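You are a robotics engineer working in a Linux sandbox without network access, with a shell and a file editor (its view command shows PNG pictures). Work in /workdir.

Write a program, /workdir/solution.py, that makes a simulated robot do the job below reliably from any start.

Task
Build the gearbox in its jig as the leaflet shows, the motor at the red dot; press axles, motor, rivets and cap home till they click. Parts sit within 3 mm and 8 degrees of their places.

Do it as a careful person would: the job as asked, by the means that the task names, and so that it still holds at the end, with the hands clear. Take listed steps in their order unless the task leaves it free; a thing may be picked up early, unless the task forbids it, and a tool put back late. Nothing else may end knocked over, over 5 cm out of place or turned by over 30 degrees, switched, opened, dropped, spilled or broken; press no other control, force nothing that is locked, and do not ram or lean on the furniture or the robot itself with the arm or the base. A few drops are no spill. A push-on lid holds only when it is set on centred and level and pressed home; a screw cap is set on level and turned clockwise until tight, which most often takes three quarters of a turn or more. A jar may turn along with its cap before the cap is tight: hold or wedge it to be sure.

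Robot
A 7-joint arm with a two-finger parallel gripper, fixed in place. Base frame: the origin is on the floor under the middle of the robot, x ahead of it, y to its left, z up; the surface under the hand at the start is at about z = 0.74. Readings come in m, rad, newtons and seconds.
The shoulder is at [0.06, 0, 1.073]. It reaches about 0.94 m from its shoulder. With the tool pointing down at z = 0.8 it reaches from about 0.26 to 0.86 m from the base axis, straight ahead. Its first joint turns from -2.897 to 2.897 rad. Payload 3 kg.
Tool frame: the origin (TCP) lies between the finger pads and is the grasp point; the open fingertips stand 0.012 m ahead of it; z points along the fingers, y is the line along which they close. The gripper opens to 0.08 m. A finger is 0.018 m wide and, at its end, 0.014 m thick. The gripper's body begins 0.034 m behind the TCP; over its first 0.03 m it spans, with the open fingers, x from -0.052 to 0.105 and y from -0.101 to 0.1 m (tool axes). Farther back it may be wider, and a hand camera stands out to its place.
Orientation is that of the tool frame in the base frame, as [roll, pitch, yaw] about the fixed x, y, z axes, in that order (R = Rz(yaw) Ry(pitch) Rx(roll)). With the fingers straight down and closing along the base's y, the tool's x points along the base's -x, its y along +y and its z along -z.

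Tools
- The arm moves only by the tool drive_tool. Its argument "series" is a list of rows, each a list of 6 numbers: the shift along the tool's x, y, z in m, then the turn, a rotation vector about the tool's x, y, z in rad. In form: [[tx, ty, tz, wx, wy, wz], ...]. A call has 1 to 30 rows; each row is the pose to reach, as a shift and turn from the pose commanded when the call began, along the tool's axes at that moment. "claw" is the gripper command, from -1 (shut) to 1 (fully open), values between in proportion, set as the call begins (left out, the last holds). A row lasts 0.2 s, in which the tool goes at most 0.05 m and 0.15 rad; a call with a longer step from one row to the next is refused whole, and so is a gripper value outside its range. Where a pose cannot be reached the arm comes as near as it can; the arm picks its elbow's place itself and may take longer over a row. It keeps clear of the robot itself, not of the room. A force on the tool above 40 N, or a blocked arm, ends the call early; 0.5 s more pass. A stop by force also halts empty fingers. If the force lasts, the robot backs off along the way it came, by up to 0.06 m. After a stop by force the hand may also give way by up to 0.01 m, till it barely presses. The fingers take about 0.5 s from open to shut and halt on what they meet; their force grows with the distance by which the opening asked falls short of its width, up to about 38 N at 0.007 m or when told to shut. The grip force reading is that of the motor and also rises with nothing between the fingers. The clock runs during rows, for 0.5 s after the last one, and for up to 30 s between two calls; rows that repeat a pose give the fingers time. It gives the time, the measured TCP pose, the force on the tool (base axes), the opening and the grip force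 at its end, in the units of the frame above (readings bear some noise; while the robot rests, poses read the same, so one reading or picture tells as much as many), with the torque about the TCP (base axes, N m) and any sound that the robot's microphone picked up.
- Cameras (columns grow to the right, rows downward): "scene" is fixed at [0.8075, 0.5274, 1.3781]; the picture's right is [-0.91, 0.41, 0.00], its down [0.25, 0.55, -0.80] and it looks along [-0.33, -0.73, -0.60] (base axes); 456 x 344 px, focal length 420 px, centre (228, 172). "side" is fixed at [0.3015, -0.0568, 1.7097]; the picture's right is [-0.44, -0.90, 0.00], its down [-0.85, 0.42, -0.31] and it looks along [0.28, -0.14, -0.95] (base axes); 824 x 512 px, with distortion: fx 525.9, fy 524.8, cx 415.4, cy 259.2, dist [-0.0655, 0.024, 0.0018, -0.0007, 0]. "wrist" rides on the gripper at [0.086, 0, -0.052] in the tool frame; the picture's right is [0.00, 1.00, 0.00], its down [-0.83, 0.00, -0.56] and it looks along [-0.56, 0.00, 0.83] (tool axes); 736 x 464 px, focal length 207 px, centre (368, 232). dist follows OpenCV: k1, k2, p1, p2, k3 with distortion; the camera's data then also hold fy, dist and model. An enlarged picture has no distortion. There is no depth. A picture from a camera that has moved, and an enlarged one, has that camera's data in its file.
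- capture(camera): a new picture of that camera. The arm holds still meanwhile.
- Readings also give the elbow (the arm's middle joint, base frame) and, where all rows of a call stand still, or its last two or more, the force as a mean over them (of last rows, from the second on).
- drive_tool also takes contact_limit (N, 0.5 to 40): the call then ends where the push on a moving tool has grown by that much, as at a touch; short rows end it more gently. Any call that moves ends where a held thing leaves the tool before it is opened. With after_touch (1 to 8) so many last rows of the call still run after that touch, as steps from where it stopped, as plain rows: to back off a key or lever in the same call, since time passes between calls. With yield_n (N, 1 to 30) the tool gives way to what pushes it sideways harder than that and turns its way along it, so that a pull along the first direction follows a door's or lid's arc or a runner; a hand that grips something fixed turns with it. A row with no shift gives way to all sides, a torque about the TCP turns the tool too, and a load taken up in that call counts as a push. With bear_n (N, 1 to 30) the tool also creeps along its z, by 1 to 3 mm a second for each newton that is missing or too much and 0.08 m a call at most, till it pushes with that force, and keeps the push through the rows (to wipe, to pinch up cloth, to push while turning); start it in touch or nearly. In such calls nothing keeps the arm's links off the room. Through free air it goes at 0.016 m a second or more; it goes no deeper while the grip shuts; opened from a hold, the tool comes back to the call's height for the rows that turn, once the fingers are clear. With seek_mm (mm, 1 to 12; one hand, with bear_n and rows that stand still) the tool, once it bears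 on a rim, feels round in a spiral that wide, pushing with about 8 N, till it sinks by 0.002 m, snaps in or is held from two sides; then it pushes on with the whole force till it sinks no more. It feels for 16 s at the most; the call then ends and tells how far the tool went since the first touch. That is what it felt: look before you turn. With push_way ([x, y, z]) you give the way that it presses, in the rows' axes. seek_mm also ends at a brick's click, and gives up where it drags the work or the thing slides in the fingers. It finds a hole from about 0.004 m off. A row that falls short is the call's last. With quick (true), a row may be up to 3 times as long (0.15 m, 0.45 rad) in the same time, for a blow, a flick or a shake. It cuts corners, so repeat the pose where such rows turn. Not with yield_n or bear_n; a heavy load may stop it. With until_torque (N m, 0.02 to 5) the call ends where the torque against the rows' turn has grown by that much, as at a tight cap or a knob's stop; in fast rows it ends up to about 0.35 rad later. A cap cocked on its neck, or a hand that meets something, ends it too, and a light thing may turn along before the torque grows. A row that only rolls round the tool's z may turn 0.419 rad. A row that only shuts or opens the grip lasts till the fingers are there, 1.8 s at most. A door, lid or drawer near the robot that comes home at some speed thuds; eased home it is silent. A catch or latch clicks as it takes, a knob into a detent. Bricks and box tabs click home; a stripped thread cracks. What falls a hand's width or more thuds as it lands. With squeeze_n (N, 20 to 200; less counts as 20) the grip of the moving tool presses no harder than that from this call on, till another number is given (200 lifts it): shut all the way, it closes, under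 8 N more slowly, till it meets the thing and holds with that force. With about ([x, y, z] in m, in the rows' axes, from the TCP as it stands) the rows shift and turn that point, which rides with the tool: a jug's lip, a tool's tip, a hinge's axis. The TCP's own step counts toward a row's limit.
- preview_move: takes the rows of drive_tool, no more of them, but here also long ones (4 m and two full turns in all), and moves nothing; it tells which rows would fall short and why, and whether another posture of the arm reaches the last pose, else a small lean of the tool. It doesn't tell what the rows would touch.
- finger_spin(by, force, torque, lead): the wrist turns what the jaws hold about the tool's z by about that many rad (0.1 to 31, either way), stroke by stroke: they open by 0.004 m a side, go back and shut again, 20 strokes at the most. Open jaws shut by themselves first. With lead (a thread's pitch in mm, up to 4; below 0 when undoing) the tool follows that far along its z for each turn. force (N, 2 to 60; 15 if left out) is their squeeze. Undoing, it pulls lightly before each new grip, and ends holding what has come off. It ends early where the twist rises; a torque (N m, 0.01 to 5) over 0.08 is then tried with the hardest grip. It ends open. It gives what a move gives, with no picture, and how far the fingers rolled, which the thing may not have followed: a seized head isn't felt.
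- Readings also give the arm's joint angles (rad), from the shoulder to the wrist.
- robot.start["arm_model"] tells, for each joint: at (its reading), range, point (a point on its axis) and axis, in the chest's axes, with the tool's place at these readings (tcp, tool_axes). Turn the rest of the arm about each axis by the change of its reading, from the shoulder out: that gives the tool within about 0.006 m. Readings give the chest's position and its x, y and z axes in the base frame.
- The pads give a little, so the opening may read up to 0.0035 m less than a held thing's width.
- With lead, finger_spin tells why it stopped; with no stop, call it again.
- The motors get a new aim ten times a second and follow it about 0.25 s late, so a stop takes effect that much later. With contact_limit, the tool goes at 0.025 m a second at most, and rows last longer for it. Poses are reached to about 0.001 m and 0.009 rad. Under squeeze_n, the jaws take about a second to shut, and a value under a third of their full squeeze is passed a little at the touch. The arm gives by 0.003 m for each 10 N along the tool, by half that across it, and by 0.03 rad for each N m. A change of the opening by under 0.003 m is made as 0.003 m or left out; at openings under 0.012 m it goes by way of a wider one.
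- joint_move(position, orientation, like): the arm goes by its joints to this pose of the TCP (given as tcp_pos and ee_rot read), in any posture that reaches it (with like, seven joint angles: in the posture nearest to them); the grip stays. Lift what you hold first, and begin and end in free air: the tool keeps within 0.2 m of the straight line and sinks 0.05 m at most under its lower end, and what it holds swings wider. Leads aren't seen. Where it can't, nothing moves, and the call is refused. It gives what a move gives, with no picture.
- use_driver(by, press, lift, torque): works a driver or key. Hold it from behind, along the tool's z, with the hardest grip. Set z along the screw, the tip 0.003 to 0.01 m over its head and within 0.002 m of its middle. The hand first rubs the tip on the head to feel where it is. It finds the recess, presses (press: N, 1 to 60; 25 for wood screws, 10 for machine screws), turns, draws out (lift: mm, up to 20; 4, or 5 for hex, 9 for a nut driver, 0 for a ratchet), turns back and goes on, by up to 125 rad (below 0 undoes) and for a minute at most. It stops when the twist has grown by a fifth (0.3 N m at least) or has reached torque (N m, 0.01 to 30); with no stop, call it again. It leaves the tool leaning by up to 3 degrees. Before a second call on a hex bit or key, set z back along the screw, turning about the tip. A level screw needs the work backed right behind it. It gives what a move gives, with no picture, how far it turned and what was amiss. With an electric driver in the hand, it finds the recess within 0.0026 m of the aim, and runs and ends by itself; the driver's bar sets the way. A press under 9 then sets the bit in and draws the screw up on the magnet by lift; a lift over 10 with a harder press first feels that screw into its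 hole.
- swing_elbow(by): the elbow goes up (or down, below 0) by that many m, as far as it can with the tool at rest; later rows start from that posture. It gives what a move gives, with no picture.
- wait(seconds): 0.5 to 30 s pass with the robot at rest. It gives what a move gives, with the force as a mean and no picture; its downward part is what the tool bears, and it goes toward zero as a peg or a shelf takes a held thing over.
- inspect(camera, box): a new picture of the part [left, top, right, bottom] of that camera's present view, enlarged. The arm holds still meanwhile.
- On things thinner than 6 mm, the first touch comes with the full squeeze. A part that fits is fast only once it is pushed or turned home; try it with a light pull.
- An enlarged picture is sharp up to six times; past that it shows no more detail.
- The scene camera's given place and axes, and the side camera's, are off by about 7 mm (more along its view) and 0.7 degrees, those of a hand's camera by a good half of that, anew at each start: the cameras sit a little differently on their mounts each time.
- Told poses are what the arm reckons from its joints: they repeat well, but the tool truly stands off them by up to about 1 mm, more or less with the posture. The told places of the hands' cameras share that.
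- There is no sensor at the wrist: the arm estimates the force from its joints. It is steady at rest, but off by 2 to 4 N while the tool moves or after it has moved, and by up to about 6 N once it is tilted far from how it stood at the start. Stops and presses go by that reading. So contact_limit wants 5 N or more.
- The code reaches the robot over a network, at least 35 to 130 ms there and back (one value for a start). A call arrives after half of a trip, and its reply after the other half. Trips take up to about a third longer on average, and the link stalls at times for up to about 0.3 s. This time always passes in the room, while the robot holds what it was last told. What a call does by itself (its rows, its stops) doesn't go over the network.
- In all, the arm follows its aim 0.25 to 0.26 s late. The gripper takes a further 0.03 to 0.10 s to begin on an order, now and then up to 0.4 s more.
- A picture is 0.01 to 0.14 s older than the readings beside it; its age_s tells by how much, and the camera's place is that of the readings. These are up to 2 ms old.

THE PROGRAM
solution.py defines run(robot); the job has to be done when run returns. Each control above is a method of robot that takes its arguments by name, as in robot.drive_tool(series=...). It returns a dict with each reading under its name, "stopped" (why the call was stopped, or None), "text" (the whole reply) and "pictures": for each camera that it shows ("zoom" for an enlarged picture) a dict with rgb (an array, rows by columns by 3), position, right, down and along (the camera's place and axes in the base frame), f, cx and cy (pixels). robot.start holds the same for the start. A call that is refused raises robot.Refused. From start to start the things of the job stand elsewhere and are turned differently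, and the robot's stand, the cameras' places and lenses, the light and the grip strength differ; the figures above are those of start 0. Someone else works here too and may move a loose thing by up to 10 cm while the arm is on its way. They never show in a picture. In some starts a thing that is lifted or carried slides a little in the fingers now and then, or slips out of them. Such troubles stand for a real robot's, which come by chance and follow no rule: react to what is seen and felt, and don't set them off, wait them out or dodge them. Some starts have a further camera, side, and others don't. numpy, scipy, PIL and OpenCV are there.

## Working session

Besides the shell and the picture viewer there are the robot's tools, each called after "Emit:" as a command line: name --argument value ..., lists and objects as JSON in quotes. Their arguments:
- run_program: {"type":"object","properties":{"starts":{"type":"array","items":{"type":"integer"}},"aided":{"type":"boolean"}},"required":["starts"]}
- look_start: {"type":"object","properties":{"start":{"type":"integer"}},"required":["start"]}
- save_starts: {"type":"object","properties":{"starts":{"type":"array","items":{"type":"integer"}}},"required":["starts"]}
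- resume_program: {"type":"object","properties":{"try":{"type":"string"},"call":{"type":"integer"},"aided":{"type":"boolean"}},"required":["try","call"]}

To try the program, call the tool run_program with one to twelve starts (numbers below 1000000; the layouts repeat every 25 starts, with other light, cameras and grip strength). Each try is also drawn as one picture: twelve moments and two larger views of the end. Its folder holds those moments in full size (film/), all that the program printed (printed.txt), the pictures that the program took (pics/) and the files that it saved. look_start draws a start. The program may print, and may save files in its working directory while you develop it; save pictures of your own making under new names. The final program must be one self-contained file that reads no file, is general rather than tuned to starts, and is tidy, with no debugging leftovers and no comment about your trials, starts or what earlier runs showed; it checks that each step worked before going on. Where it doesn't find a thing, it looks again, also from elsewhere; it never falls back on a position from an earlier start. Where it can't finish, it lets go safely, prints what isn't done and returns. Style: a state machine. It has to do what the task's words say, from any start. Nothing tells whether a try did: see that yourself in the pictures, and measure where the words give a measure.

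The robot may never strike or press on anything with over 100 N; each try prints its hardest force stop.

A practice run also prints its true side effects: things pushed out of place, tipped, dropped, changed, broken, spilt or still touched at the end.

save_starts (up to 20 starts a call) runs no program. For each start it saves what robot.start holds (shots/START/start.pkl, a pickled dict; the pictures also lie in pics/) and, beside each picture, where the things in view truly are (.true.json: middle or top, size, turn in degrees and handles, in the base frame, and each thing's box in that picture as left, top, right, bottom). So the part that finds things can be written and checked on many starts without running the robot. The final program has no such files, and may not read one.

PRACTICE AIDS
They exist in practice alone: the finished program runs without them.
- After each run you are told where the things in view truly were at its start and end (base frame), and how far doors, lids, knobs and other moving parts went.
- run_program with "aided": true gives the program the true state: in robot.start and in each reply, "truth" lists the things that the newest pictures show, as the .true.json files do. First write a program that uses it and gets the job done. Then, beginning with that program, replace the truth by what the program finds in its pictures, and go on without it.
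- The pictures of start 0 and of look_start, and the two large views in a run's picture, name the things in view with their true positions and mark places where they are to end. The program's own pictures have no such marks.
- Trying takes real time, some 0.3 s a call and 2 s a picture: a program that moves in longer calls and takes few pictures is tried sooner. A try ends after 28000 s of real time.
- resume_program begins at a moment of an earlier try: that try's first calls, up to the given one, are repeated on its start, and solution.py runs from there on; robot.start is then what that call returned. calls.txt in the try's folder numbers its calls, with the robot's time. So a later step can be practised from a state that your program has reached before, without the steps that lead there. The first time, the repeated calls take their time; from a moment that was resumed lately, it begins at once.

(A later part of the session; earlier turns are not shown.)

```bash
cd /workdir; cat src/h_find.py
```

```text
# ---------------------------------------------------------------- finding large things

FIELD = (-560, 360), (-520, 260)        # the part of the bench that is searched, in mm from where the board first lay


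def grid(T, xs, ys, cell, z=0.0):
    """Points over a rectangle that is given in mm in the frame T."""
    x, y = np.meshgrid(np.arange(*xs, cell), np.arange(*ys, cell))
    return apply(T, np.dstack([x, y, 0 * x + z]) * MM)


def shares(views, masks, points):
    """In what share of the views that show them the points lie in the masks."""
    total, count = 0.0, 0.01
    for view, mask in zip(views, masks):
        pixels = view.project(points)
        shown = view.holds(pixels)
        total, count = total + shown * sample(mask.astype(np.float32), pixels), count + shown
    return (total / count).astype(np.float32)


def best_rectangle(inside, around, halves, cell, step):
    """Where a rectangle best fills one map and is framed by another: score, row and column, angle."""
    reach = int((math.hypot(*halves) + 30) / cell)
    x, y = np.meshgrid(*[np.arange(-reach, reach + 1) * cell] * 2)
    best = (-np.inf,)
    for angle in np.arange(0, 180, step) * DEG:
        outside = np.maximum(np.abs(x * math.cos(angle) + y * math.sin(angle)) - halves[0],
                             np.abs(y * math.cos(angle) - x * math.sin(angle)) - halves[1])
        score = sum(cv2.filter2D(values, -1, (kernel / kernel.sum()).astype(np.float32), borderType=cv2.BORDER_CONSTANT)
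                    for values, kernel in ((inside, outside < 0), (around, (outside > 0) & (outside < 20))))
        best = max(best, (float(score.max()), np.unravel_index(score.argmax(), score.shape), angle))
    return best


def spot_board(views, frame, xs, ys, cell, step):
    """The beige board on its green mat, with its y pointing away from the robot: a score up to 2 and a pose."""
    points = grid(frame, xs, ys, cell, 4)
    colours = [chroma(view.rgb) for view in views]
    beige = shares(views, [(r > -0.03) & (r < 0.3) & (b > -0.5) & (b < -0.12) & (v > 60) for r, b, v in colours], points)
    mat = shares(views, [(r < -0.45) & (b > -0.35) & (b < 0.15) for r, b, _ in colours], points)
    score, index, angle = best_rectangle(1.2 * beige, 0.8 * (mat - beige), (155, 85), cell, step)
    x, y, _ = points[index]
    angle += heading(frame)
    return score, flat_pose(x, y, TABLE, angle + math.pi * (np.cross(direction(angle), (x, y, 0))[2] < 0))


def spot_slab(kind, views, field, others):
    """The jig, the case or the plate: the share of its edges that were met, and its pose."""
    level, rise = {JIG: (8, 0), CASE: (8, 0), PLATE: (12, 9)}[kind]
    points = grid(field, *FIELD, 3, level)
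    inside = shares(views, [evidence(view, kind.shape.colours[0], others).clip(0) for view in views], points)
    _, index, angle = best_rectangle(inside, -inside, kind.shape.corners.max(0)[:2] / MM, 3, 4)
    fits = []
    for turn in (0, math.pi):
        T = flat_pose(*points[index][:2], field[2, 3] + rise * MM, heading(field) + angle + turn)
        T, _ = fit_pose(views, kind, T, (6, 6, 6, 0.01, 0.01, 5), (4, 2.5, 1.5))
        lean = 0.01 if kind is JIG else 3
        T, met = fit_pose(views, kind, T, (2, 2, 2, lean, lean, 2), (1.5, 1, 0.6, 0.4))
        dot = shares(views, [view.mask("red") for view in views], at(T, *RED_DOT)[None, None]).item() if kind is JIG else 0
        fits.append((met + dot, met, T))
    return max(fits, key=first)[1:]


def spot_pot(views, field):
    """The grease pot, found by its lid: the share of its edges that were met, and its pose."""
    points = grid(field, *FIELD, 3, POT.height)
    lid = cv2.GaussianBlur(shares(views, [view.mask("yellow") for view in views], points), (0, 0), 4)
    T = pose(points[np.unravel_index(lid.argmax(), lid.shape)] - EZ * POT.height * MM)
    return fit_pose(views, POT, T, (5, 5, 0.01, 0.01, 0.01, 0.01), (4, 2.5, 1.5, 1))[::-1]


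class Clutter:
    """How high everything stands that is not of the kit: the wall, the leaflet, jars and other jigs."""
    CELL = 4

    def __init__(self, views, field, things, least, earlier=None):
        """What is narrower than least (mm) and not known is left out: it may be a part.

        Where the views don't reach, an earlier map holds on.
        """
        self.field = field
        points = grid(field, *FIELD, self.CELL)
        y = apply(inv(field), points)[..., 1] / MM
        blocks = [block for thing in things for block in thing.blocks]
        mats = [cv2.medianBlur(view.mask("mat"), 3) for view in views]
        ground = [mat + view.covered(blocks, 4) > 0 for mat, view in zip(mats, views)]
        seen = cv2.erode(np.uint8(shares(views, [np.ones_like(mat) for mat in mats], points) > 0.5), disc(4))
        last_seen = np.maximum.accumulate(seen * np.arange(len(seen))[:, None])
        free = np.take_along_axis(shares(views, ground, points), last_seen, 0)
        blocked = cv2.morphologyEx(np.uint8(free < 0.15), cv2.MORPH_OPEN, disc(2))
        blocked *= cv2.dilate(cv2.morphologyEx(blocked, cv2.MORPH_OPEN, disc(least / self.CELL / 2)), disc(6))
        heights = blocked * 120.0
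        for z in range(114, 0, -6):
            heights[(blocked > 0) & (shares(views, ground, points + EZ * z * MM) > 0.15)] = z
        whole = cv2.morphologyEx(blocked, cv2.MORPH_CLOSE, disc(3))
        broad = cv2.dilate(cv2.morphologyEx(whole, cv2.MORPH_OPEN, disc(11)), disc(6)) * blocked
        leaning = np.cumsum(broad * (y > -100), axis=0) * self.CELL / math.tan(LEAFLET_LEAN)
        heights = np.where(broad, np.where(y > 85, np.minimum(leaning + 4, 400), 20), heights)
        outline = np.zeros_like(blocked)
        fill_hull(outline, np.argwhere(cv2.erode(np.uint8(shares(views, mats, points) > 0.6), disc(2)))[:, ::-1])
        nearest = ndimage.distance_transform_edt(1 - outline, return_distances=False, return_indices=True)
        rows, columns = np.indices(outline.shape) - nearest
        wall = broad * (columns > np.maximum(0.5 * np.abs(rows), 1))
        heights[cv2.morphologyEx(wall, cv2.MORPH_OPEN, disc(3)) > 0] = 400
        self.heights = np.float32(np.where(seen, heights * MM, earlier.heights) if earlier else heights * MM)

    def cells(self, points):
        return (apply(inv(self.field), points)[..., :2] / MM - (FIELD[0][0], FIELD[1][0])) / self.CELL

    def at(self, points):
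        cells = self.cells(points).astype(np.float32)
        return cv2.remap(self.heights, cells[..., 0], cells[..., 1], cv2.INTER_NEAREST, borderMode=cv2.BORDER_REPLICATE)

    def mark(self, view):
        """Tells a view which of its pixels show clutter, where a part is unlikely."""
        pixels = np.dstack(np.meshgrid(*[np.arange(1.5, size, 4) for size in view.size]))
        hit = sum(self.at(view.on_level(pixels, self.field[2, 3] + z)) > z for z in np.arange(0, 50, 8) * MM)
        view.weight = 1 - 0.65 * np.float32(cv2.resize(cv2.dilate(np.uint8(hit), disc(2)), view.size) > 0)
        return view


# ---------------------------------------------------------------- finding small parts

PATCH = 96


def stands(T):
    return abs(T[2, 2]) > 0.75


def evidence(view, colours, others, centre=None):
    """1 where a view shows the colours and -1 where not; 0 where other things explain either."""
    blocks = [pair for thing in others for pair in zip(thing.blocks, thing.kind.shape.colours)]
    blocks.sort(key=lambda pair: pair[0][:, 2].max())
    alike = view.covered([block for block, _ in blocks], 2, [bool(set(shown) & set(colours)) for _, shown in blocks])
    before = [block for block, _ in blocks if centre is not None and block[:, 2].max() > centre[2] - 3 * MM
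              and np.linalg.norm((block - view.eye)[:, :2], axis=1).min() < distance(centre[:2], view.eye[:2])]
    hand = view.covered([apply(T, block) for shape, T in view.hand if shape is FINGER for block in shape.blocks], 2)
    mask = view.thin[0] if "thin" in colours else view.mask(*colours)
    shown = mask * ~alike
    if "thin" in colours:
        mask = np.maximum(mask, view.thin[1])
        shown = np.maximum(shown, view.thin[1] * (1 - view.mask("dark")) * ~view.outlined(others, 1.3 * MM))
    return (shown * view.weight - (1 - mask) * ~view.covered(before)) * ~hand


class Patch:
    """A small square of a view round a place, in which poses of a part are scored by its colours and edges."""

    def __init__(self, view, kind, centre, reach, others):
        self.view, self.kind, self.centre = view, kind, centre
        self.cell = (2 * (kind.radius + reach) + 6 * MM) / PATCH
        self.scale = (centre - view.eye) @ view.pose[:3, 2] / (view.f * self.cell)
        self.origin = view.project(centre) - PATCH / 2 / self.scale
        self.paints = sorted(set(kind.shape.colours) - {MIRROR}) + [MIRROR]
        layers = []
        for colours in self.paints[:-1]:
            shown = self.cut(evidence(view, colours, others, centre))
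            layers += [shown, np.maximum(shown, 0)]
        level = np.log(self.cut(view.light, cv2.BORDER_REPLICATE) + 0.004)
        dx, dy = (cv2.Sobel(level, -1, *order) / 8 for order in ((1, 0), (0, 1)))
        power = (dx ** 2 + dy ** 2).sum(2)
        weight = 1 / (power + 0.002 + 4 * np.percentile(power, 30))
        layers += [cv2.GaussianBlur(part.sum(2) * weight, (0, 0), 0.8) for part in (dx ** 2 - dy ** 2, 2 * dx * dy)]
        self.layers = np.array(layers, np.float32)
        self.spectra = fft.rfft2(self.layers)

    def cut(self, image, border=cv2.BORDER_CONSTANT):
        if self.scale < 0.7:
            image = cv2.blur(image, (2 * int(0.5 / self.scale) + 1,) * 2)
        warp = np.column_stack([np.eye(2), -self.origin]) * self.scale
        return cv2.warpAffine(image, warp, (PATCH, PATCH), borderMode=border)

    def pixels(self, points):
        return (self.view.project(points) - self.origin) * self.scale

    def kernels(self, T):
        shape = self.kind.shape
        drawn = np.zeros((PATCH, PATCH), np.uint8)
        blocks = [(apply(T, block), colours) for block, colours in zip(shape.blocks, shape.colours)]
        for block, colours in sorted(blocks, key=lambda b: -distance(b[0].mean(0), self.view.eye)):
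            fill_hull(drawn, self.pixels(block), 1 + self.paints.index(colours))
        if self.kind.glint and not stands(T):
            x, half, *ends = self.kind.glint
            glint = [at(pose(T[:3, 3], frame_along(T[:3, 2], EZ)), x, side * half, z) for side in SIDES for z in ends]
            fill_hull(drawn, self.pixels(glint), 1 + self.paints.index(shape.colours[0]))
        weights = np.array([(drawn == i).sum() for i in range(1, len(self.paints))]) ** 0.5
        kernels = []
        for i, weight in enumerate(weights):
            inside = (drawn == i + 1).astype(np.uint8)
            rim = (cv2.dilate(inside, disc(3 * MM / self.cell)) - inside) * (drawn != len(self.paints))
            share = weight / max(weights.sum(), 1)
            kernels += [inside * share / max(inside.sum(), 1), rim * -0.8 * share / max(rim.sum(), 1)]
        _, pixels, normals = seen_edges(self.view, shape, T, hand=False)
        cells = np.round((pixels - self.origin) * self.scale).astype(int).clip(0, PATCH - 1) @ (1, PATCH)
        for part in (normals[:, 0] ** 2 - normals[:, 1] ** 2, 2 * normals[:, 0] * normals[:, 1]):
            kernels.append(np.bincount(cells, part, PATCH ** 2).reshape(PATCH, PATCH) / (len(cells) + 1))
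        return np.array(kernels, np.float32)

    def colour_score(self, T):
        return float((self.kernels(T) * self.layers)[:-2].sum())

    def shifts(self, points):
        """For places of the part's middle, the indices into what scores() gives."""
        return np.round(self.pixels(points) - PATCH / 2).astype(int) % PATCH @ (1, PATCH)

    def scores(self, T):
        return fft.irfft2((self.spectra * fft.rfft2(self.kernels(T)).conj()).sum(0), (PATCH, PATCH)).ravel()


def streak(view, T, others):
    """In how far a view shows a lying axle at T: a grey streak that is brighter than its flanks and ends where it does."""
    x, z = np.arange(-2.2, 2.3, 0.2), np.arange(-8, AXLE.height + 8.1, 0.5)
    axes = frame_along(T[:3, 2], view.eye - T[:3, 3])
    points = T[:3, 3] + (x[:, None] * axes[:, 1] + z[:, None, None] * axes[:, 2]) * MM
    red, blue, bright = chroma(255 * cv2.blur(sample(view.light, view.project(points)), (1, 3)) ** (1 / 2.2) * view.gains)
    grey = 8 + bright * np.exp(-((red - 0.02) ** 2 + (blue + 0.05) ** 2) / 0.03)
    core, flanks = grey[:, np.abs(x) < 0.9].max(1), np.maximum(*(grey[:, side * x > 0.5].min(1) for side in SIDES))
    shows = np.interp(core / flanks, (1.05, 1.35), (0, 1)) * np.interp(core, (72, 100), (0, 1))
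    beyond = np.abs(z - AXLE.height / 2) - AXLE.height / 2
    seen = (beyond < -1) & (sum(thing.hides(points[:, len(x) // 2] + 2 * MM * axes[:, 0], view.eye) for thing in others) == 0)
    return shows[seen].sum() / max(seen.sum(), len(z) / 2) - shows[beyond > 3].mean()


def attitudes(kind, leaning):
    """Turns in which a part may rest, each with a penalty for being unusual."""
    least, step = (0 if leaning else 60, 15) if kind is AXLE else (0, 22.5 if leaning else 90)
    for tilt in np.arange(least, 91 if kind.flips or kind.shelf and not leaning else 181, step):
        count = max(round((48 if kind is AXLE else 16 if tilt != 90 else 24) * math.sin(tilt * DEG)), 1 if kind.round else 12)
        rolls = (0, 30, 90, 150) if leaning and not kind.round and 0 < tilt < 180 else (0,)
        for turn, roll in itertools.product(np.arange(count) * 2 * math.pi / count, rolls):
            if turn < math.pi or not (kind.flips and tilt == 90):
                yield rot(EZ * turn) @ rot(EY * tilt * DEG) @ rot(EZ * roll * DEG), 0.04 * ((tilt % 90 != 0) + (roll != 0) + (tilt > 100))


def about_middle(kind, middle, R):
    return pose(middle - R[:, 2] * kind.height / 2 * MM, R)


def neighbours(kind, T):
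    """Poses near to one, which a fit may have taken for it."""
    middle, axes = at(T, z=kind.height / 2), frame_along(T[:3, 2], -EZ)
    for side, axis in itertools.product(SIDES, axes.T):
        yield moved(T, side * axis * 2.5 * MM)
    turns = [axes[:, 0] * 15, axes[:, 1] * 20] + [axes[:, 2] * roll for roll in (18, 40, 80) if not kind.round]
    for side, turn in itertools.product(SIDES, turns):
        yield about_middle(kind, middle, rot(side * turn * DEG) @ T[:3, :3])


def by_its_pinion(T, views, solids):
    """A white gear's pose, turned over if need be: its wheel looks alike from both sides, and may hide the pinion."""
    ways = T, T @ pose(EZ * GEAR.shelf * MM, DOWN)
    shown = [fit_pose(views, PINION, way, (0.3,) * 6, (0.5, 0.35, 0.25), solids)[1] or 0.42 for way in ways]
    return ways[int(shown[1] > shown[0] + 0.07)]


def identify(kind, centre, views, others, floor, expected=None, close=True):
    """How a small part rests near a place: a score up to 1, and its pose."""
    reach = 12 * MM + 0.4 * kind.radius if close else 6 * MM + 0.7 * kind.radius
    others = [thing for thing in others if thing.kind.length or thing.kind is BOARD or thing.kind is JIG
              or distance(thing.middle, centre) < 0.1]
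    patches = [Patch(view, kind, centre, reach, others) for view in views]
    steps = np.arange(-reach, reach, patches[0].cell * 1.5)
    places = centre + np.stack(np.meshgrid(steps, steps, steps), -1).reshape(-1, 3)
    places = places[np.linalg.norm(places - centre, axis=1) < reach]
    shifts = [patch.shifts(places) for patch in patches]
    guesses = []
    for R, penalty in attitudes(kind, close):
        T = about_middle(kind, centre, R)
        score = sum(patch.scores(T)[index] for patch, index in zip(patches, shifts)) / len(patches) - penalty
        score -= places[:, 2] < centre[2] + floor - apply(T, kind.shape.corners)[:, 2].min() - 3 * MM
        guesses.append((score.max(), about_middle(kind, places[score.argmax()], R)))
    guesses.sort(key=lambda guess: -guess[0])
    if not close:
        return guesses[0][0] / 1.6, guesses[0][1]
    starts = [] if expected is None else [expected]
    for _, T in guesses:
        if all(angle_between(T[:3, 2], other[:3, 2]) > 20 * DEG or other is expected for other in starts):
            starts.append(T)
    solids = [thing.solid for thing in others]

    def fitted(T, lean=12.0, bonus=0.0):
        thin = int(kind is AXLE and not stands(T))
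        spread = np.array((2, 2, 2, lean, lean, 12)) / (1 + thin)
        T, met = fit_pose(views, kind, T, spread, (1.2, 0.8, 0.5, 0.35, 0.25)[thin:], solids)
        cues = met, np.mean([patch.colour_score(T) for patch in patches]), thin and np.mean([streak(v, T, others) for v in views])
        return np.dot(cues, (0.3, 0.25, 0.4) if thin else (0.75, 0, 0) if kind is AXLE else (0.6, 0.4, 0)) + bonus, T

    best, before = max(map(fitted, starts[:4]), key=first), 0.0
    if best[0] < 0.75:
        best = max(best, *map(fitted, starts[4:10]), key=first)
    while max(before + 0.015, 0.3) < best[0] < 0.75:
        before, best = best[0], max(best, *map(fitted, neighbours(kind, best[1])), key=first)
    if kind is GEAR:
        best = fitted(by_its_pinion(best[1], views, solids))
    plumb = settled(kind, best[1], 15)
    if kind is AXLE and abs(best[1][2, 2]) < 0.6:
        level = about_middle(kind, at(plumb, z=kind.height / 2), frame_along(plumb[:3, 2] * (1, 1, 0)))
        return max(best, fitted(level, 0.01, 0.07), key=first)
    return max(best, fitted(plumb, 0.01, 0.02), key=first) if abs(plumb[2, 2]) > 0.9999 else best


def likely_places(kind, views, field, others, levels, count):
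    """The places where the views agree best on a part's colours."""
    colours = kind.shape.colours[0]
    masks = [evidence(view, colours, others).clip(0) for view in views]
    pinions = [evidence(view, kind.shape.colours[-1], others).clip(0) for view in views if kind is MOTOR]
    size = {AXLE: 1.5, GEAR: 12, OUTPUT: 12}.get(kind, 0.3 * min(kind.width, kind.height))
    maps = []
    for z in levels:
        share = shares(views, masks, grid(field, *FIELD, 1.5, z))
        score = cv2.GaussianBlur(share ** 2, (0, 0), size / 1.5) - 0.8 * cv2.GaussianBlur(share, (0, 0), kind.radius / MM)
        if pinions:
            brass = shares(views, pinions, grid(field, *FIELD, 1.5, z))
            score = np.maximum(score, cv2.GaussianBlur(brass ** 2, (0, 0), 1.5) - cv2.GaussianBlur(brass, (0, 0), 8))
        maps.append(score)
    best, level = np.max(maps, 0), np.argmax(maps, 0)
    for _ in range(count):
        row, column = np.unravel_index(best.argmax(), best.shape)
        if best[row, column] < 0.05:
            return
        yield at(field, FIELD[0][0] + 1.5 * column, FIELD[1][0] + 1.5 * row, levels[level[row, column]])
        cv2.circle(best, (int(column), int(row)), round(kind.radius / MM / 1.5) + 1, 0, -1)


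def nearest_views(views, point, count):
    shown = [view for view in views if view.holds(view.project(point), 15)]
    return sorted(shown, key=lambda view: distance(view.eye, point))[:count]


def find_parts(kind, count, views, field, others, levels, doubted, last_seen=None):
    """The likeliest parts of a small kind in views of the whole field, best first.

    Doubted places count for less, and so do those far from where a mislaid part was last seen.
    """
    found = []
    for place in likely_places(kind, views, field, others, levels, 2 * count + 8):
        near = nearest_views(views, place, 3)
        if near:
            score, T = identify(kind, place, near, others, field[2, 3], close=False)
            middle = at(T, z=kind.height / 2)
            doubts = (len(near) < 2) + sum(distance(middle, other) < kind.radius + 4 * MM for other in doubted)
            covered = any(other.kind.width and other.hides(middle[None], middle + EZ)[0] for other in others)
            axis = apply(T, np.outer(np.linspace(0, kind.height * MM, 7), EZ))[None]
            weight = np.mean([sample(view.weight, view.project(axis)) for view in near])
            if last_seen is not None:
                weight *= 0.6 + 0.4 * math.exp(-(distance(middle[:2], last_seen[:2]) / 0.1) ** 2)
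            if score > 0.15 and not covered:
                found.append(Thing(kind, T, min(score, 0.99) * weight * 0.55 ** doubts))
    chosen = []
    for part in sorted(found, key=lambda part: -part.score):
        if all(distance(part.middle, other.middle) > 1.1 * kind.radius for other in chosen):
            chosen.append(part)
    return chosen
```

```bash
cd /workdir; cat src/i_bench.py
```

```text
# ---------------------------------------------------------------- the leaflet's steps and the bench

@dataclass(eq=False)
class Step:
    kind: Kind
    seat: tuple             # in mm from the middle of the case's underside
    entry: float            # the part is guided over so many mm above its seat
    lifts: tuple = (0,)     # the heights above its seat at which it may be let go
    clicks: bool = False


AXLE_TOP = 37
STEPS = [
    Step(CASE, (0, 0, 0), 6),
    *(Step(AXLE, (x, 0, 4), top - 4, clicks=True) for x, top in zip(AXLE_X, BOSS_TOPS)),
    *(Step(GEAR, (x, 0, top), AXLE_TOP - top, (30 - top, 31.5 - top)) for x, top in zip(AXLE_X[:3], BOSS_TOPS)),
    Step(OUTPUT, (AXLE_X[3], 0, BOSS_TOPS[3]), AXLE_TOP - BOSS_TOPS[3], (7.5, 9)),
    Step(MOTOR, (MOTOR_X, 0, 8.75), 9, (0, 2, 4, 5.5), clicks=True),
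    *(Step(kind, (x, 0, top + 7.5), AXLE_TOP - top - 7.5, (23 - top, 24.5 - top)) for kind, x, top in zip(SLEEVES, AXLE_X, BOSS_TOPS)),
    Step(PLATE, (0, 0, 34), 21),
    *(Step(RIVET, (x, y, 28), 9, (0, 2, 4), clicks=True) for x, y in POSTS),
    Step(ROLLER, (AXLE_X[3], 0, 37), 18, (0, 3, 6)),
    Step(CAP, (AXLE_X[3], 0, 49), 6, (0, 2), clicks=True)]

# What holds a part upright on the board: the places, the height of the part's underside, the guided depth.
HOLDERS = {AXLE: (AXLE_CUPS, 6, 11), RIVET: (RIVET_CUPS, 9, 9), MOTOR: ([MOTOR_RING], 10, 7)}
UPSIDE_DOWN = pose(R=DOWN)
RAKE = 80 * MM          # how far a part is drawn out of a corner
SHOVE = 60 * MM         # how far it is pushed away from what keeps the fingers off
SLIDE = 1.5 * MM        # how far the fingers may slide down a part that they press home
FAR = 0.79              # beyond this reach the hand has to lean
# Where a part may lie in the tool's x and z (mm) to be looked at, and what each choice costs.
LOOKS = ((45, 75, 0.1), (10, 80, 0.0), (-35, 85, 0.6), (-80, 110, 1.5), (10, 135, 2.0), (-80, 155, 3.0))


@dataclass(eq=False)
class Goal:
    """A place to bring a part to, with all the poses in which it may be let go there."""
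    name: str
    seat: np.ndarray
    entry: float
    poses: np.ndarray
    costs: np.ndarray
    ends: np.ndarray = None     # for raking, where it is drawn to from each pose


def alike_poses(kind, T, count=24):
    """The poses that a part cannot be told apart in."""
    turns = list(spins(np.zeros(3), count if kind.round else 2 if kind is MOTOR else 1))
    flips = [np.eye(4), pose(EZ * kind.height * MM, rot(EX * math.pi))][:1 + kind.flips]
    return [T @ turn @ flip for flip in flips for turn in turns]


def plain_goal(name, T):
    T = moved(T, 0.5 * MM * EZ)
    return Goal(name, T, 0.0, T[None], np.zeros(1))


def guided_goal(name, kind, seat, entry, lifts, cost):
    rows = [(moved(T, EZ * lift * MM), cost + 0.2 * (lift - lifts[0])) for lift in lifts for T in alike_poses(kind, seat)]
    return Goal(name, seat, entry * MM, *map(np.array, zip(*rows)))


class Bench:
    """What is known of where everything is."""

    def __init__(self, joints, board, jig):
        self.joints, self.board, self.jig = joints, board, jig
        self.field = board.pose     # the frame in which the bench is searched
        self.fixtures = {BOARD: board, JIG: jig}
        self.loose = []
        self.spares = {}        # for each kind, the next likeliest places of a part
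        self.built = {}         # the part of each step that is done
        self.failed = []        # poses that the tool did not get to, or that were of no use
        self.clutter = None

    @property
    def floor(self):
        return self.field[2, 3]

    def things(self, but=None):
        return [thing for thing in [*self.fixtures.values(), *self.built.values(), *self.loose] if thing is not but]

    def missing(self):
        """How many parts of each kind are nowhere to be seen."""
        return Counter(step.kind for step in STEPS if step not in self.built) - Counter(part.kind for part in self.loose)

    def carries(self, part, slack, but=None):
        """Whether the bench or a known thing lies close under a part."""
        corners = np.vstack(part.blocks)
        low, high = corners.min(0) - slack, corners.max(0) + slack
        blocks = [block for thing in self.things(but) for block in thing.blocks]
        return low[2] < self.floor or any((block.max(0) > low).all() and (block.min(0) < high).all() for block in blocks)

    def seat(self, step):
        return self.jig.pose @ pose(np.add(step.seat, (0, 0, JIG_TOP)) * MM)

    def holes(self):
        """The poses in which a loose axle can stand: in a cup on the board, or in a free boss of the case."""
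        return [self.board.pose @ pose(np.r_[place, HOLDERS[AXLE][1]] * MM) for place in AXLE_CUPS] + \
            [self.seat(step) for step in STEPS if step.kind is AXLE and step not in self.built and STEPS[0] in self.built]

    def in_hole(self, axle):
        return any(distance(axle.middle[:2], T[:2, 3]) < 5 * MM for T in self.holes())

    def standing_axles(self, views):
        """The axles that are not known and stand in a hole, where they mirror their surroundings and only edges show."""
        found = []
        for T in self.holes():
            if all(distance(part.middle[:2], T[:2, 3]) > 5 * MM for part in self.loose if part.kind is AXLE):
                near, solids = nearest_views(views, T[:3, 3], 4), [thing.solid for thing in self.things()]
                found.append((fit_pose(near, AXLE, T, (1, 1, 1, 2, 2, 1), (1.2, 0.8), solids)[1], T))
        return [Thing(AXLE, T) for met, T in sorted(found, key=first, reverse=True) if met > 0.53]

    def register(self, views, fixture):
        """What makes told poses true near the jig or the board, in the posture of these views."""
        whole = near = fixture.kind.shape
        if fixture is self.jig and STEPS[0] in self.built:
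            near = Shape()
            for step in self.built:
                near.include(step.kind.shape, np.add(step.seat, (0, 0, JIG_TOP)), rims=not step.kind.toothed)
            whole = Shape().include(near).include(whole)
        solids = [part.solid for part in self.loose if distance(part.middle, fixture.middle) < 0.2]

        def error(x):
            return fixture.pose @ flat_pose(*x) @ inv(fixture.pose)

        x = np.zeros(4)
        for shape, spread, widths in ((whole, (1.5, 1.5, 0.5, 0.3), (2, 1.3, 0.8, 0.5)),
                                      (near, (0.4, 0.4, 0.1, 0.3), (0.5, 0.35, 0.25))):
            x, met = fit_edges(lambda x: [(v, shape, fixture.pose, solids, error(x) @ v.pose) for v in views],
                               x, np.array(spread) * (MM, MM, MM, DEG), widths)
        return error(x) if met > 0.25 else np.eye(4), met

    def follow_board(self, views):
        """Finds the loose board anew; where it has been moved, what lies on it has gone along."""
        before, halves = self.board.pose, BOARD.shape.corners.max(0)[:2]
        _, rough = spot_board(views, self.field, (-260, 260), (-200, 200), 3, 2)
        rough[2, 3] = self.floor
        T, met = fit_pose(views, BOARD, rough, (5, 5, 0.01, 0.01, 0.01, 2), (4, 2.5, 1.5, 1))
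        if met > 0.4 and max(distance(at(T, x), at(before, x)) for x in (-150, 150)) > 2.5 * MM:
            self.board.pose = T
            for part in self.loose:
                if (np.abs(apply(inv(before), part.middle)[:2]) < halves).all():
                    part.pose = T @ inv(before) @ part.pose

    def map_clutter(self, views, least=16):
        self.clutter = Clutter(views, self.field, self.things(), least, self.clutter)

    def on_jig(self, part):
        return (np.abs(apply(inv(self.jig.pose), part.middle)[:2]) < np.array([76, 42]) * MM + min(part.kind.radius, 0.03) / 2).all()

    def in_case(self, part):
        inside = (np.abs(apply(inv(self.jig.pose), part.middle)[:2]) < np.array([68, 27]) * MM).all()
        return inside and STEPS[0] in self.built

    def undo(self, step):
        """Counts a step as not done, and with it those whose parts keep the hand from its part."""
        for later in STEPS[STEPS.index(step):]:
            on_its_axis = later.seat[:2] == step.seat[:2] and later.kind is not GEAR
            covers = later.seat[0] >= step.seat[0] if step.kind is GEAR else on_its_axis
            if (covers or later.kind is PLATE) and later in self.built:
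                self.loose.append(self.built.pop(later))

    def topmost(self):
        """The last step built whose part lifts off: it has not clicked, and it is not the gear under the motor."""
        captive = any(step.kind is MOTOR for step in self.built) and next(step for step in STEPS if step.kind is GEAR)
        return next((step for step in STEPS[:0:-1] if step in self.built and not step.clicks and step is not captive), None)

    def relief(self, things, centre, half, cell, margins):
        origin = centre[:2] - half * MM
        points = grid(flat_pose(*origin, 0, 0), (0, 2 * half), (0, 2 * half), cell)
        heights = np.zeros(points.shape[:2], np.float32)
        for block in sorted((block for thing in things for block in thing.blocks), key=lambda b: b[:, 2].max()):
            fill_hull(heights, (block[:, :2] - origin) / (cell * MM), float(block[:, 2].max()))
        return Relief(np.maximum(heights, self.clutter.at(points) + np.float32(self.floor)), origin, cell * MM, margins)

    def overview(self, but=None):
        return self.relief(self.things(but), at(self.field, -100, -130), 640, 4, (6, 14))

    def site(self, centre, part, lying_there=True, reach=50):
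        guards = [Thing(GUARD, axle.pose) for step, axle in self.built.items()
                  if step.kind is AXLE and distance(axle.middle[:2], centre[:2]) > 12 * MM]
        near = self.relief(self.things(part) + guards, centre, reach + part.kind.radius / MM, 0.5, (0.6, 1.5, 3))
        return Site(self.joints, near, self.overview(None if lying_there else part), self.failed)

    def free_spot(self, part=None):
        """An open place on the mat that the arm reaches with ease, away from where a part lies now."""
        relief = self.overview()
        heights = relief.maps[0]
        room = cv2.distanceTransform(np.uint8(heights < self.floor + MM), cv2.DIST_L2, 5) * relief.cell
        points = np.dstack([*np.meshgrid(*[o + np.arange(len(heights)) * relief.cell for o in relief.origin]), 0 * heights + self.floor])
        reach = np.linalg.norm((points - self.joints.shoulder)[..., :2], axis=2)
        wanted = 0.085 + (part.kind.radius if part else 0) / 2
        score = np.minimum(room, wanted) - np.maximum(np.abs(reach - 0.52) - 0.06, 0)
        score -= 0.03 * np.linalg.norm(points - self.jig.pose[:3, 3], axis=2)
        return points[np.unravel_index(score.argmax(), score.shape)]

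    def open_goal(self, name, part, turns, costs, lifts=(0.5,)):
        """Poses on a free spot, for some turns of the part."""
        spot, rows = self.free_spot(part), []
        for (R, cost), lift in itertools.product(zip(turns, costs), lifts):
            T = about_middle(part.kind, spot, R)
            rise = self.floor + lift * MM - apply(T, part.kind.shape.corners)[:, 2].min()
            rows.append((moved(T, EZ * rise), cost + 0.15 * lift))
        return Goal(name, pose(spot), 0.0, *map(np.array, zip(*rows)))

    def goals(self, part, step, used):
        """Where a part may go next, best first: its seat, or a place from which that is easier to reach."""
        kind, tilt = part.kind, tilt_of(part.pose)
        tilt = min(tilt, math.pi - tilt) if kind.flips else tilt
        if step:
            cost = 5.0 * (tilt > 25 * DEG and kind not in (RIVET, MOTOR) and used["upright"] + used["holder"] < 3)
            yield guided_goal("seat", kind, self.seat(step), step.entry, step.lifts, cost)
        if kind in HOLDERS:
            yield from self.holder_goals(part, 3.0 + 3 * used["holder"])
        else:
            for share, cost in ((0, 3.0), (0.3, 3.5), (0.6, 5.0), (0.9, 7.0)):
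                if not share or share * kind.tipping < tilt and not kind.length:
                    yield self.tilted_goal("upright", part, share * kind.tipping, cost + 3 * used["upright"])
        if not kind.length and kind is not GEAR and tilt > 40 * DEG:
            for angle, cost in ((90, 5.0), (105, 6.0)) if tilt > 140 * DEG else ((90, 9.0),):
                yield self.tilted_goal("lying", part, angle * DEG, cost + 4 * used["lying"])

    def holder_goals(self, part, cost):
        """The free holders of a part's kind that are nearest to the jig."""
        places, height, entry = HOLDERS[part.kind]
        seats = [self.board.pose @ pose(np.r_[place, height] * MM) for place in places]
        seats = [T for T in seats if all(distance(other.middle[:2], T[:2, 3]) > 0.012 + other.kind.radius / 2
                                         for other in self.loose if not other.kind.length)]
        for T in sorted(seats, key=lambda T: distance(T[:3, 3], self.jig.pose[:3, 3]))[:2]:
            yield guided_goal("holder", replace(part.kind, flats=False), T, entry, (0, 2, 4), cost)

    def tilted_goal(self, name, part, tilt, cost):
        """A free spot, with the part tilted by an angle; a lying part is best left across the arm's reach."""
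        outward = direction(self.joints.bearing(self.free_spot(part)))
        ends = [T[:3, :3] for T in alike_poses(part.kind, np.eye(4), 1)][::1 + (part.kind is MOTOR)]
        turns = [rot(EZ * angle * DEG) @ rot(EY * side * tilt) @ end
                 for angle in range(0, 360, 30 if tilt else 15) for side in (SIDES if tilt else (1,)) for end in ends]
        costs = [cost + 3 * abs(R[:, 2] @ outward) * (name == "lying") for R in turns]
        return self.open_goal(name, part, turns, costs, (0.5, 4, 12, 28) if tilt else (0.5, 3))

    def plan(self, part, step, used):
        """The next move for a part, or None where the hand has no room to take it."""
        site = self.site(part.middle, part)
        ways, best = [grasps for grasps in ways_to_take(part.kind, part.pose, site) if grasps], None
        for goal in self.goals(part, step, used) if ways else ():
            if not best or goal.costs.min() + min(grasps[0].cost for grasps in ways) < best.cost:
                best = self.plan_onward(part, ways, goal, best)
        for slant in (0, 8, -8, 15, -15, 20, -20):
            if not best and slant == 8 and self.reach(part) > FAR - 0.05:
                best = self.plan_rake(part)
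            if not best or best.cost > 16 and not slant:
                ways += rough_ways(part.kind, part.pose, site, slant)
                best = self.plan_onward(part, ways, self.aside_goal(part, 11.0 + 6 * used["aside"]), best)
        return best

    def reach(self, part):
        return distance(part.middle[:2], self.joints.shoulder[:2])

    def holds_on(self, part, shift=np.zeros(3)):
        """In how many ways the hand has room to take a part squarely where it lies, or some way from there."""
        return sum(map(len, ways_to_take(part.kind, moved(part.pose, shift), self.site(part.middle + shift, part))))

    def cornered(self, part):
        return self.reach(part) > FAR or not self.holds_on(part)

    def neighbours(self, part):
        """The loose parts that may keep the fingers from a part, nearest first."""
        outline = cv2.convexHull(np.float32(np.vstack(part.blocks)[:, :2] / MM))
        gaps = {other: min(-cv2.pointPolygonTest(outline, corner[:2] / MM, True) for corner in np.vstack(other.blocks))
                for other in self.loose if other is not part}
        return sorted((other for other in gaps if gaps[other] < 36), key=gaps.get)

    def loose_plate(self):
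        return next((part for part in self.loose if part.kind is PLATE), None)

    def rake_goals(self, part, plate, end, stuck):
        """One end of the plate slopes down behind a part and draws it toward the robot, best to where it can be taken.

        In the big hole the part follows the plate; at a plain edge it mostly goes the way that the edge faces.
        """
        corners, inward = np.vstack(part.blocks), -direction(self.joints.bearing(part.middle))
        drawn = [thing for thing in self.loose if thing is plate or distance(thing.middle, part.middle) < 0.06]
        before, after = (self.relief(things, part.middle, 220, 1, (2,))
                         for things in (self.things(part), [thing for thing in self.things() if thing not in drawn]))
        outline = np.array([(x, y, 0) for x in range(-68, 69, 4) for y in range(-27, 28, 6)]) * MM
        yaws = [yaw for yaw in np.arange(0, 360, 5) * DEG if direction(yaw) @ inward > 0.5]
        rows = []
        for yaw, slope, offset in itertools.product(yaws, (22, 28, 35, 42, 50), (0, -4, 4, -12, 12)):
            back, caught = direction(yaw), end < 0 and abs(offset) < 5
            foot = part.middle + back * (((corners - part.middle) @ back).min() - 4 * MM) + np.cross(EZ, back) * offset * MM
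            foot[2] = corners[:, 2].min() + 1.5 * MM
            T = pose(foot, rot(EZ * yaw) @ rot(-EY * slope * DEG)) @ flat_pose(68 * MM, 0, 0, math.pi * (end > 0))
            for swerve in np.arange(-40, 41, 10) * DEG:
                way, course = direction(yaw + swerve), direction(yaw + swerve * (1 if caught else 0.3))
                lead = np.ptp(corners[:, 2]) / math.tan(slope * DEG) / (way @ back)
                if before.room(apply(T, outline) - way * lead)[0] < 0:
                    continue
                steps = np.arange(-lead, RAKE, 4 * MM)[:, None, None]
                free = np.minimum(after.room(apply(T, outline) + steps * way)[0],
                                  after.room(corners + 1.5 * MM * EZ + (steps + lead / 2).clip(0) * course)[0]) > 0
                drag = steps[np.argmin(np.r_[free, False]) - 1].item()
                if drag > 20 * MM and free[0]:
                    cost = 6 * (1 - course @ inward) + 4 * (1 - drag / RAKE) + ((slope - 40) / 15) ** 2 + abs(offset) / 8
                    cost += (1 if caught else 3) * (0.5 + (swerve / 0.5) ** 2) + stuck(*np.round(course * drag / (8 * MM)))
                    rows.append((moved(T, -way * lead), cost, moved(T, way * drag)))
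        rows.sort(key=second)
        return [Goal("rake", part.pose, 0.0, *map(np.array, zip(*rows[i:i + 200]))) for i in range(0, len(rows), 200)]

    def plan_rake(self, part):
        """How to take the plate, as long as it is loose, and draw a small part out of its corner with it.

        Where that works only with the plate lying the other way round, the move is to turn it.
        """
        plate, best = self.loose_plate(), None
        if not plate or part.kind.length:
            return None
        here, there = self.site(plate.middle, plate), self.site(part.middle, plate, False, 160)
        stuck = cache(lambda *cell: 7 / (1 + self.holds_on(part, np.array(cell) * 8 * MM) / 15))
        goals = [(end, goal) for end in SIDES for goal in self.rake_goals(part, plate, end, stuck)]
        for T in (plate.pose, plate.pose @ flat_pose(0, 0, 0, math.pi)):
            ways = list(ways_to_take(PLATE, T, here))
            for end, goal in goals:
                far_holds = [[grasp for grasp in way if end * (inv(grasp.part) @ grasp.tool)[0, 3] < -20 * MM] for way in ways]
                best = cheapest_move(far_holds, goal, there, best)
            if best and T is plate.pose:
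                return best
        return best and cheapest_move(ways_to_take(PLATE, plate.pose, here), plain_goal("turn", T), here)

    def shove_starts(self, part):
        """Ways to push a part with the shut fingers, which lean over it: the direction, the tool's pose, a cost.

        They go behind a small part with their wide or their narrow side, and into the plate's big hole with a corner.
        """
        points, fingers = apply(part.pose, part.kind.shape.points), finger_points(0, 0)
        ground = points[:, 2].min()
        styles = ((0, 30, -14), (0, 30, 14)) if part.kind is PLATE else ((0, 15, 0), (0, 30, 0), (0, 45, 0), (90, 10, 0))
        for yaw, flip, (turn, lean, slant) in itertools.product(range(0, 360, 15), (0, 180), styles):
            way, left = direction(yaw * DEG), direction((yaw + 90) * DEG)
            R = rot(left * lean * DEG) @ rot(-way * slant * DEG) @ tool_axes((yaw + flip + turn) * DEG)
            tips = fingers @ R.T
            edge = tips[tips[:, 2] < tips[:, 2].min() + 0.1 * MM].mean(0)
            if part.kind is PLATE:
                to_rim = unit(np.cross(left, part.pose[:3, 2]) * part.pose[2, 2]) * 11.6 * MM
                place = at(part.pose, MOTOR_X, z=1.2) + to_rim * (0.3, 0.3, 1 if to_rim[2] < 0 else 0.3)
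                yield way, pose(place - edge - left * slant / 3 * MM, R), 0.0
                continue
            behind = ((points - part.middle) @ way - (points[:, 2] - ground) * math.tan(lean * DEG)).min() - 2 * MM
            place = np.r_[(part.middle + way * behind)[:2], ground + 1.2 * MM]
            for aside in np.linspace(-1, 1, 9) * (8 if turn else 13):
                yield way, pose(place - edge + left * aside * MM, R), abs(aside) / 5

    def plan_shove(self, part):
        """How the shut fingers can push a part into the open, where they cannot take it as it lies."""
        points, fingers = apply(part.pose, part.kind.shape.points) + 1.5 * MM * EZ, finger_points(0, 0)
        footprint = np.column_stack([points[:, :2], np.full(len(points), points[:, 2].min())])
        site = self.site(part.middle, part, reach=120)
        relief = self.relief(self.things(part), part.middle, 200, 1, (0.5, 8, 15, 22, 30))
        moves = []
        for way, tool, cost in self.shove_starts(part):
            shifts = np.outer(np.linspace(0, SHOVE, 7), way)
            tools = np.array([moved(tool, shift) for shift in shifts])
            count = np.argmin(np.r_[np.isfinite(site.fingers(tools, fingers)), False])
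            if count > 2:
                cost += 3 * (relief.room(points + shifts[:count, None])[0] < 0).sum() + 0.5 * (len(shifts) - count)
                cost += 2 * sum(room < 0 for room in relief.room(footprint + shifts[count - 1]))
                moves.append(Grasp(cost, tool, part.pose, 0.0, end=tools[count - 1]))
        best = None
        for move in sorted(moves, key=lambda move: move.cost):
            if not best or move.cost < best.cost:
                move.cost += site.rate(np.array([move.tool, move.end]), fingers).max()
                best = move if move.cost < (best.cost if best else np.inf) else best
        return best

    def plan_pour(self, case):
        """How to take the case and tip it over a free spot, the motor's cradle uppermost."""
        ways = list(ways_to_take(CASE, case.pose, self.site(case.middle, case)))
        slopes = list(itertools.product(range(0, 360, 15), (115, 125, 135)))
        turns = [rot(EZ * yaw * DEG) @ rot(EY * tilt * DEG) for yaw, tilt in slopes]
        goal = self.open_goal("pour", case, turns, [(135 - tilt) / 4 for _, tilt in slopes], (3, 15, 30))
        return cheapest_move(ways, goal, replace(self.site(goal.seat[:3, 3], case, False), most_tilt=90 * DEG))

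    def aside_goal(self, part, cost=0.0):
        """A free spot, with the part leaning as it does now."""
        turns = [rot(EZ * angle * DEG) @ part.pose[:3, :3] for angle in range(0, 360, 15)]
        return self.open_goal("aside", part, turns, [cost] * len(turns), (1.5, 10, 20, 35))

    def plan_onward(self, part, ways, goal, best=None):
        site = self.site(goal.seat[:3, 3], part, False, 50 if goal.ends is None else 160)
        return cheapest_move(ways, goal, site, best)

    def plan_push(self, part, step):
        """An upright grasp with which to bring home a part that is in its guide already."""
        short = max(part.middle[2] - at(self.seat(step), z=part.kind.height / 2)[2], 0.0)
        up = EZ * (short + SLIDE)
        ways = ways_to_take(part.kind, moved(part.pose, -up), self.site(part.middle, part))
        best = min(itertools.chain(*ways), key=lambda grasp: grasp.cost + 4 * tilt_of(grasp.tool @ UPSIDE_DOWN), default=None)
        if not best:
            return None
        home = moved(best.part, EZ * SLIDE)
        return replace(best, tool=moved(best.tool, up), part=moved(best.part, up), spot=home,
                       goal=Goal("home", home, step.entry * MM, None, None))

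    def look_poses(self, part, eyes, avoid):
        """Two poses of the tool, turned alike, from which the camera sees a part well."""
        centre, scale = part.middle, 1.6 if part.kind.length else 1.0
        bearing = self.joints.bearing(centre)
        pairs, costs = [], []
        for yaw, lean, (x, z, cost) in itertools.product(np.arange(12) * 30 * DEG + bearing, (0, 15, 30), LOOKS):
            R = tool_axes(yaw, direction(bearing - math.pi / 2) * lean * DEG)
            pairs.append([pose(centre - R @ (x, 45 * side, z) * MM * scale, R) for side in SIDES])
            cost += 2 * abs(R[:, 1] @ part.pose[:3, 2]) * (part.kind is AXLE)
            costs.append(cost + sum(max(0.0, 1.2 - distance(eyes.camera(pairs[-1][0])[:3, 3], old) / 0.1) for old in avoid))
        pairs = np.array(pairs)
        costs = costs + Site(self.joints, None, self.overview(), self.failed).rate(pairs, finger_points(0, 80), aloft=True).mean(1)
        points = apply(part.pose, part.kind.shape.corners[::3]) * 0.8 + centre * 0.2
        others = [thing for thing in self.things(part) if distance(thing.middle, centre) < thing.kind.radius + 0.05]
        best = np.argsort(costs)[:40]
        for i in best:
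            for T in pairs[i]:
                eye = eyes.camera(T)[:3, 3]
                sight = np.linspace(centre, eye, 30)[None, 2:]
                costs[i] += 2 * np.mean(sum(thing.hides(points, eye) for thing in others) > 0)
                costs[i] += 2 * (self.clutter.at(sight) + self.floor > sight[..., 2]).any()
        i = min(best, key=lambda i: costs[i])
        return list(pairs[i]) if np.isfinite(costs[i]) else []
```

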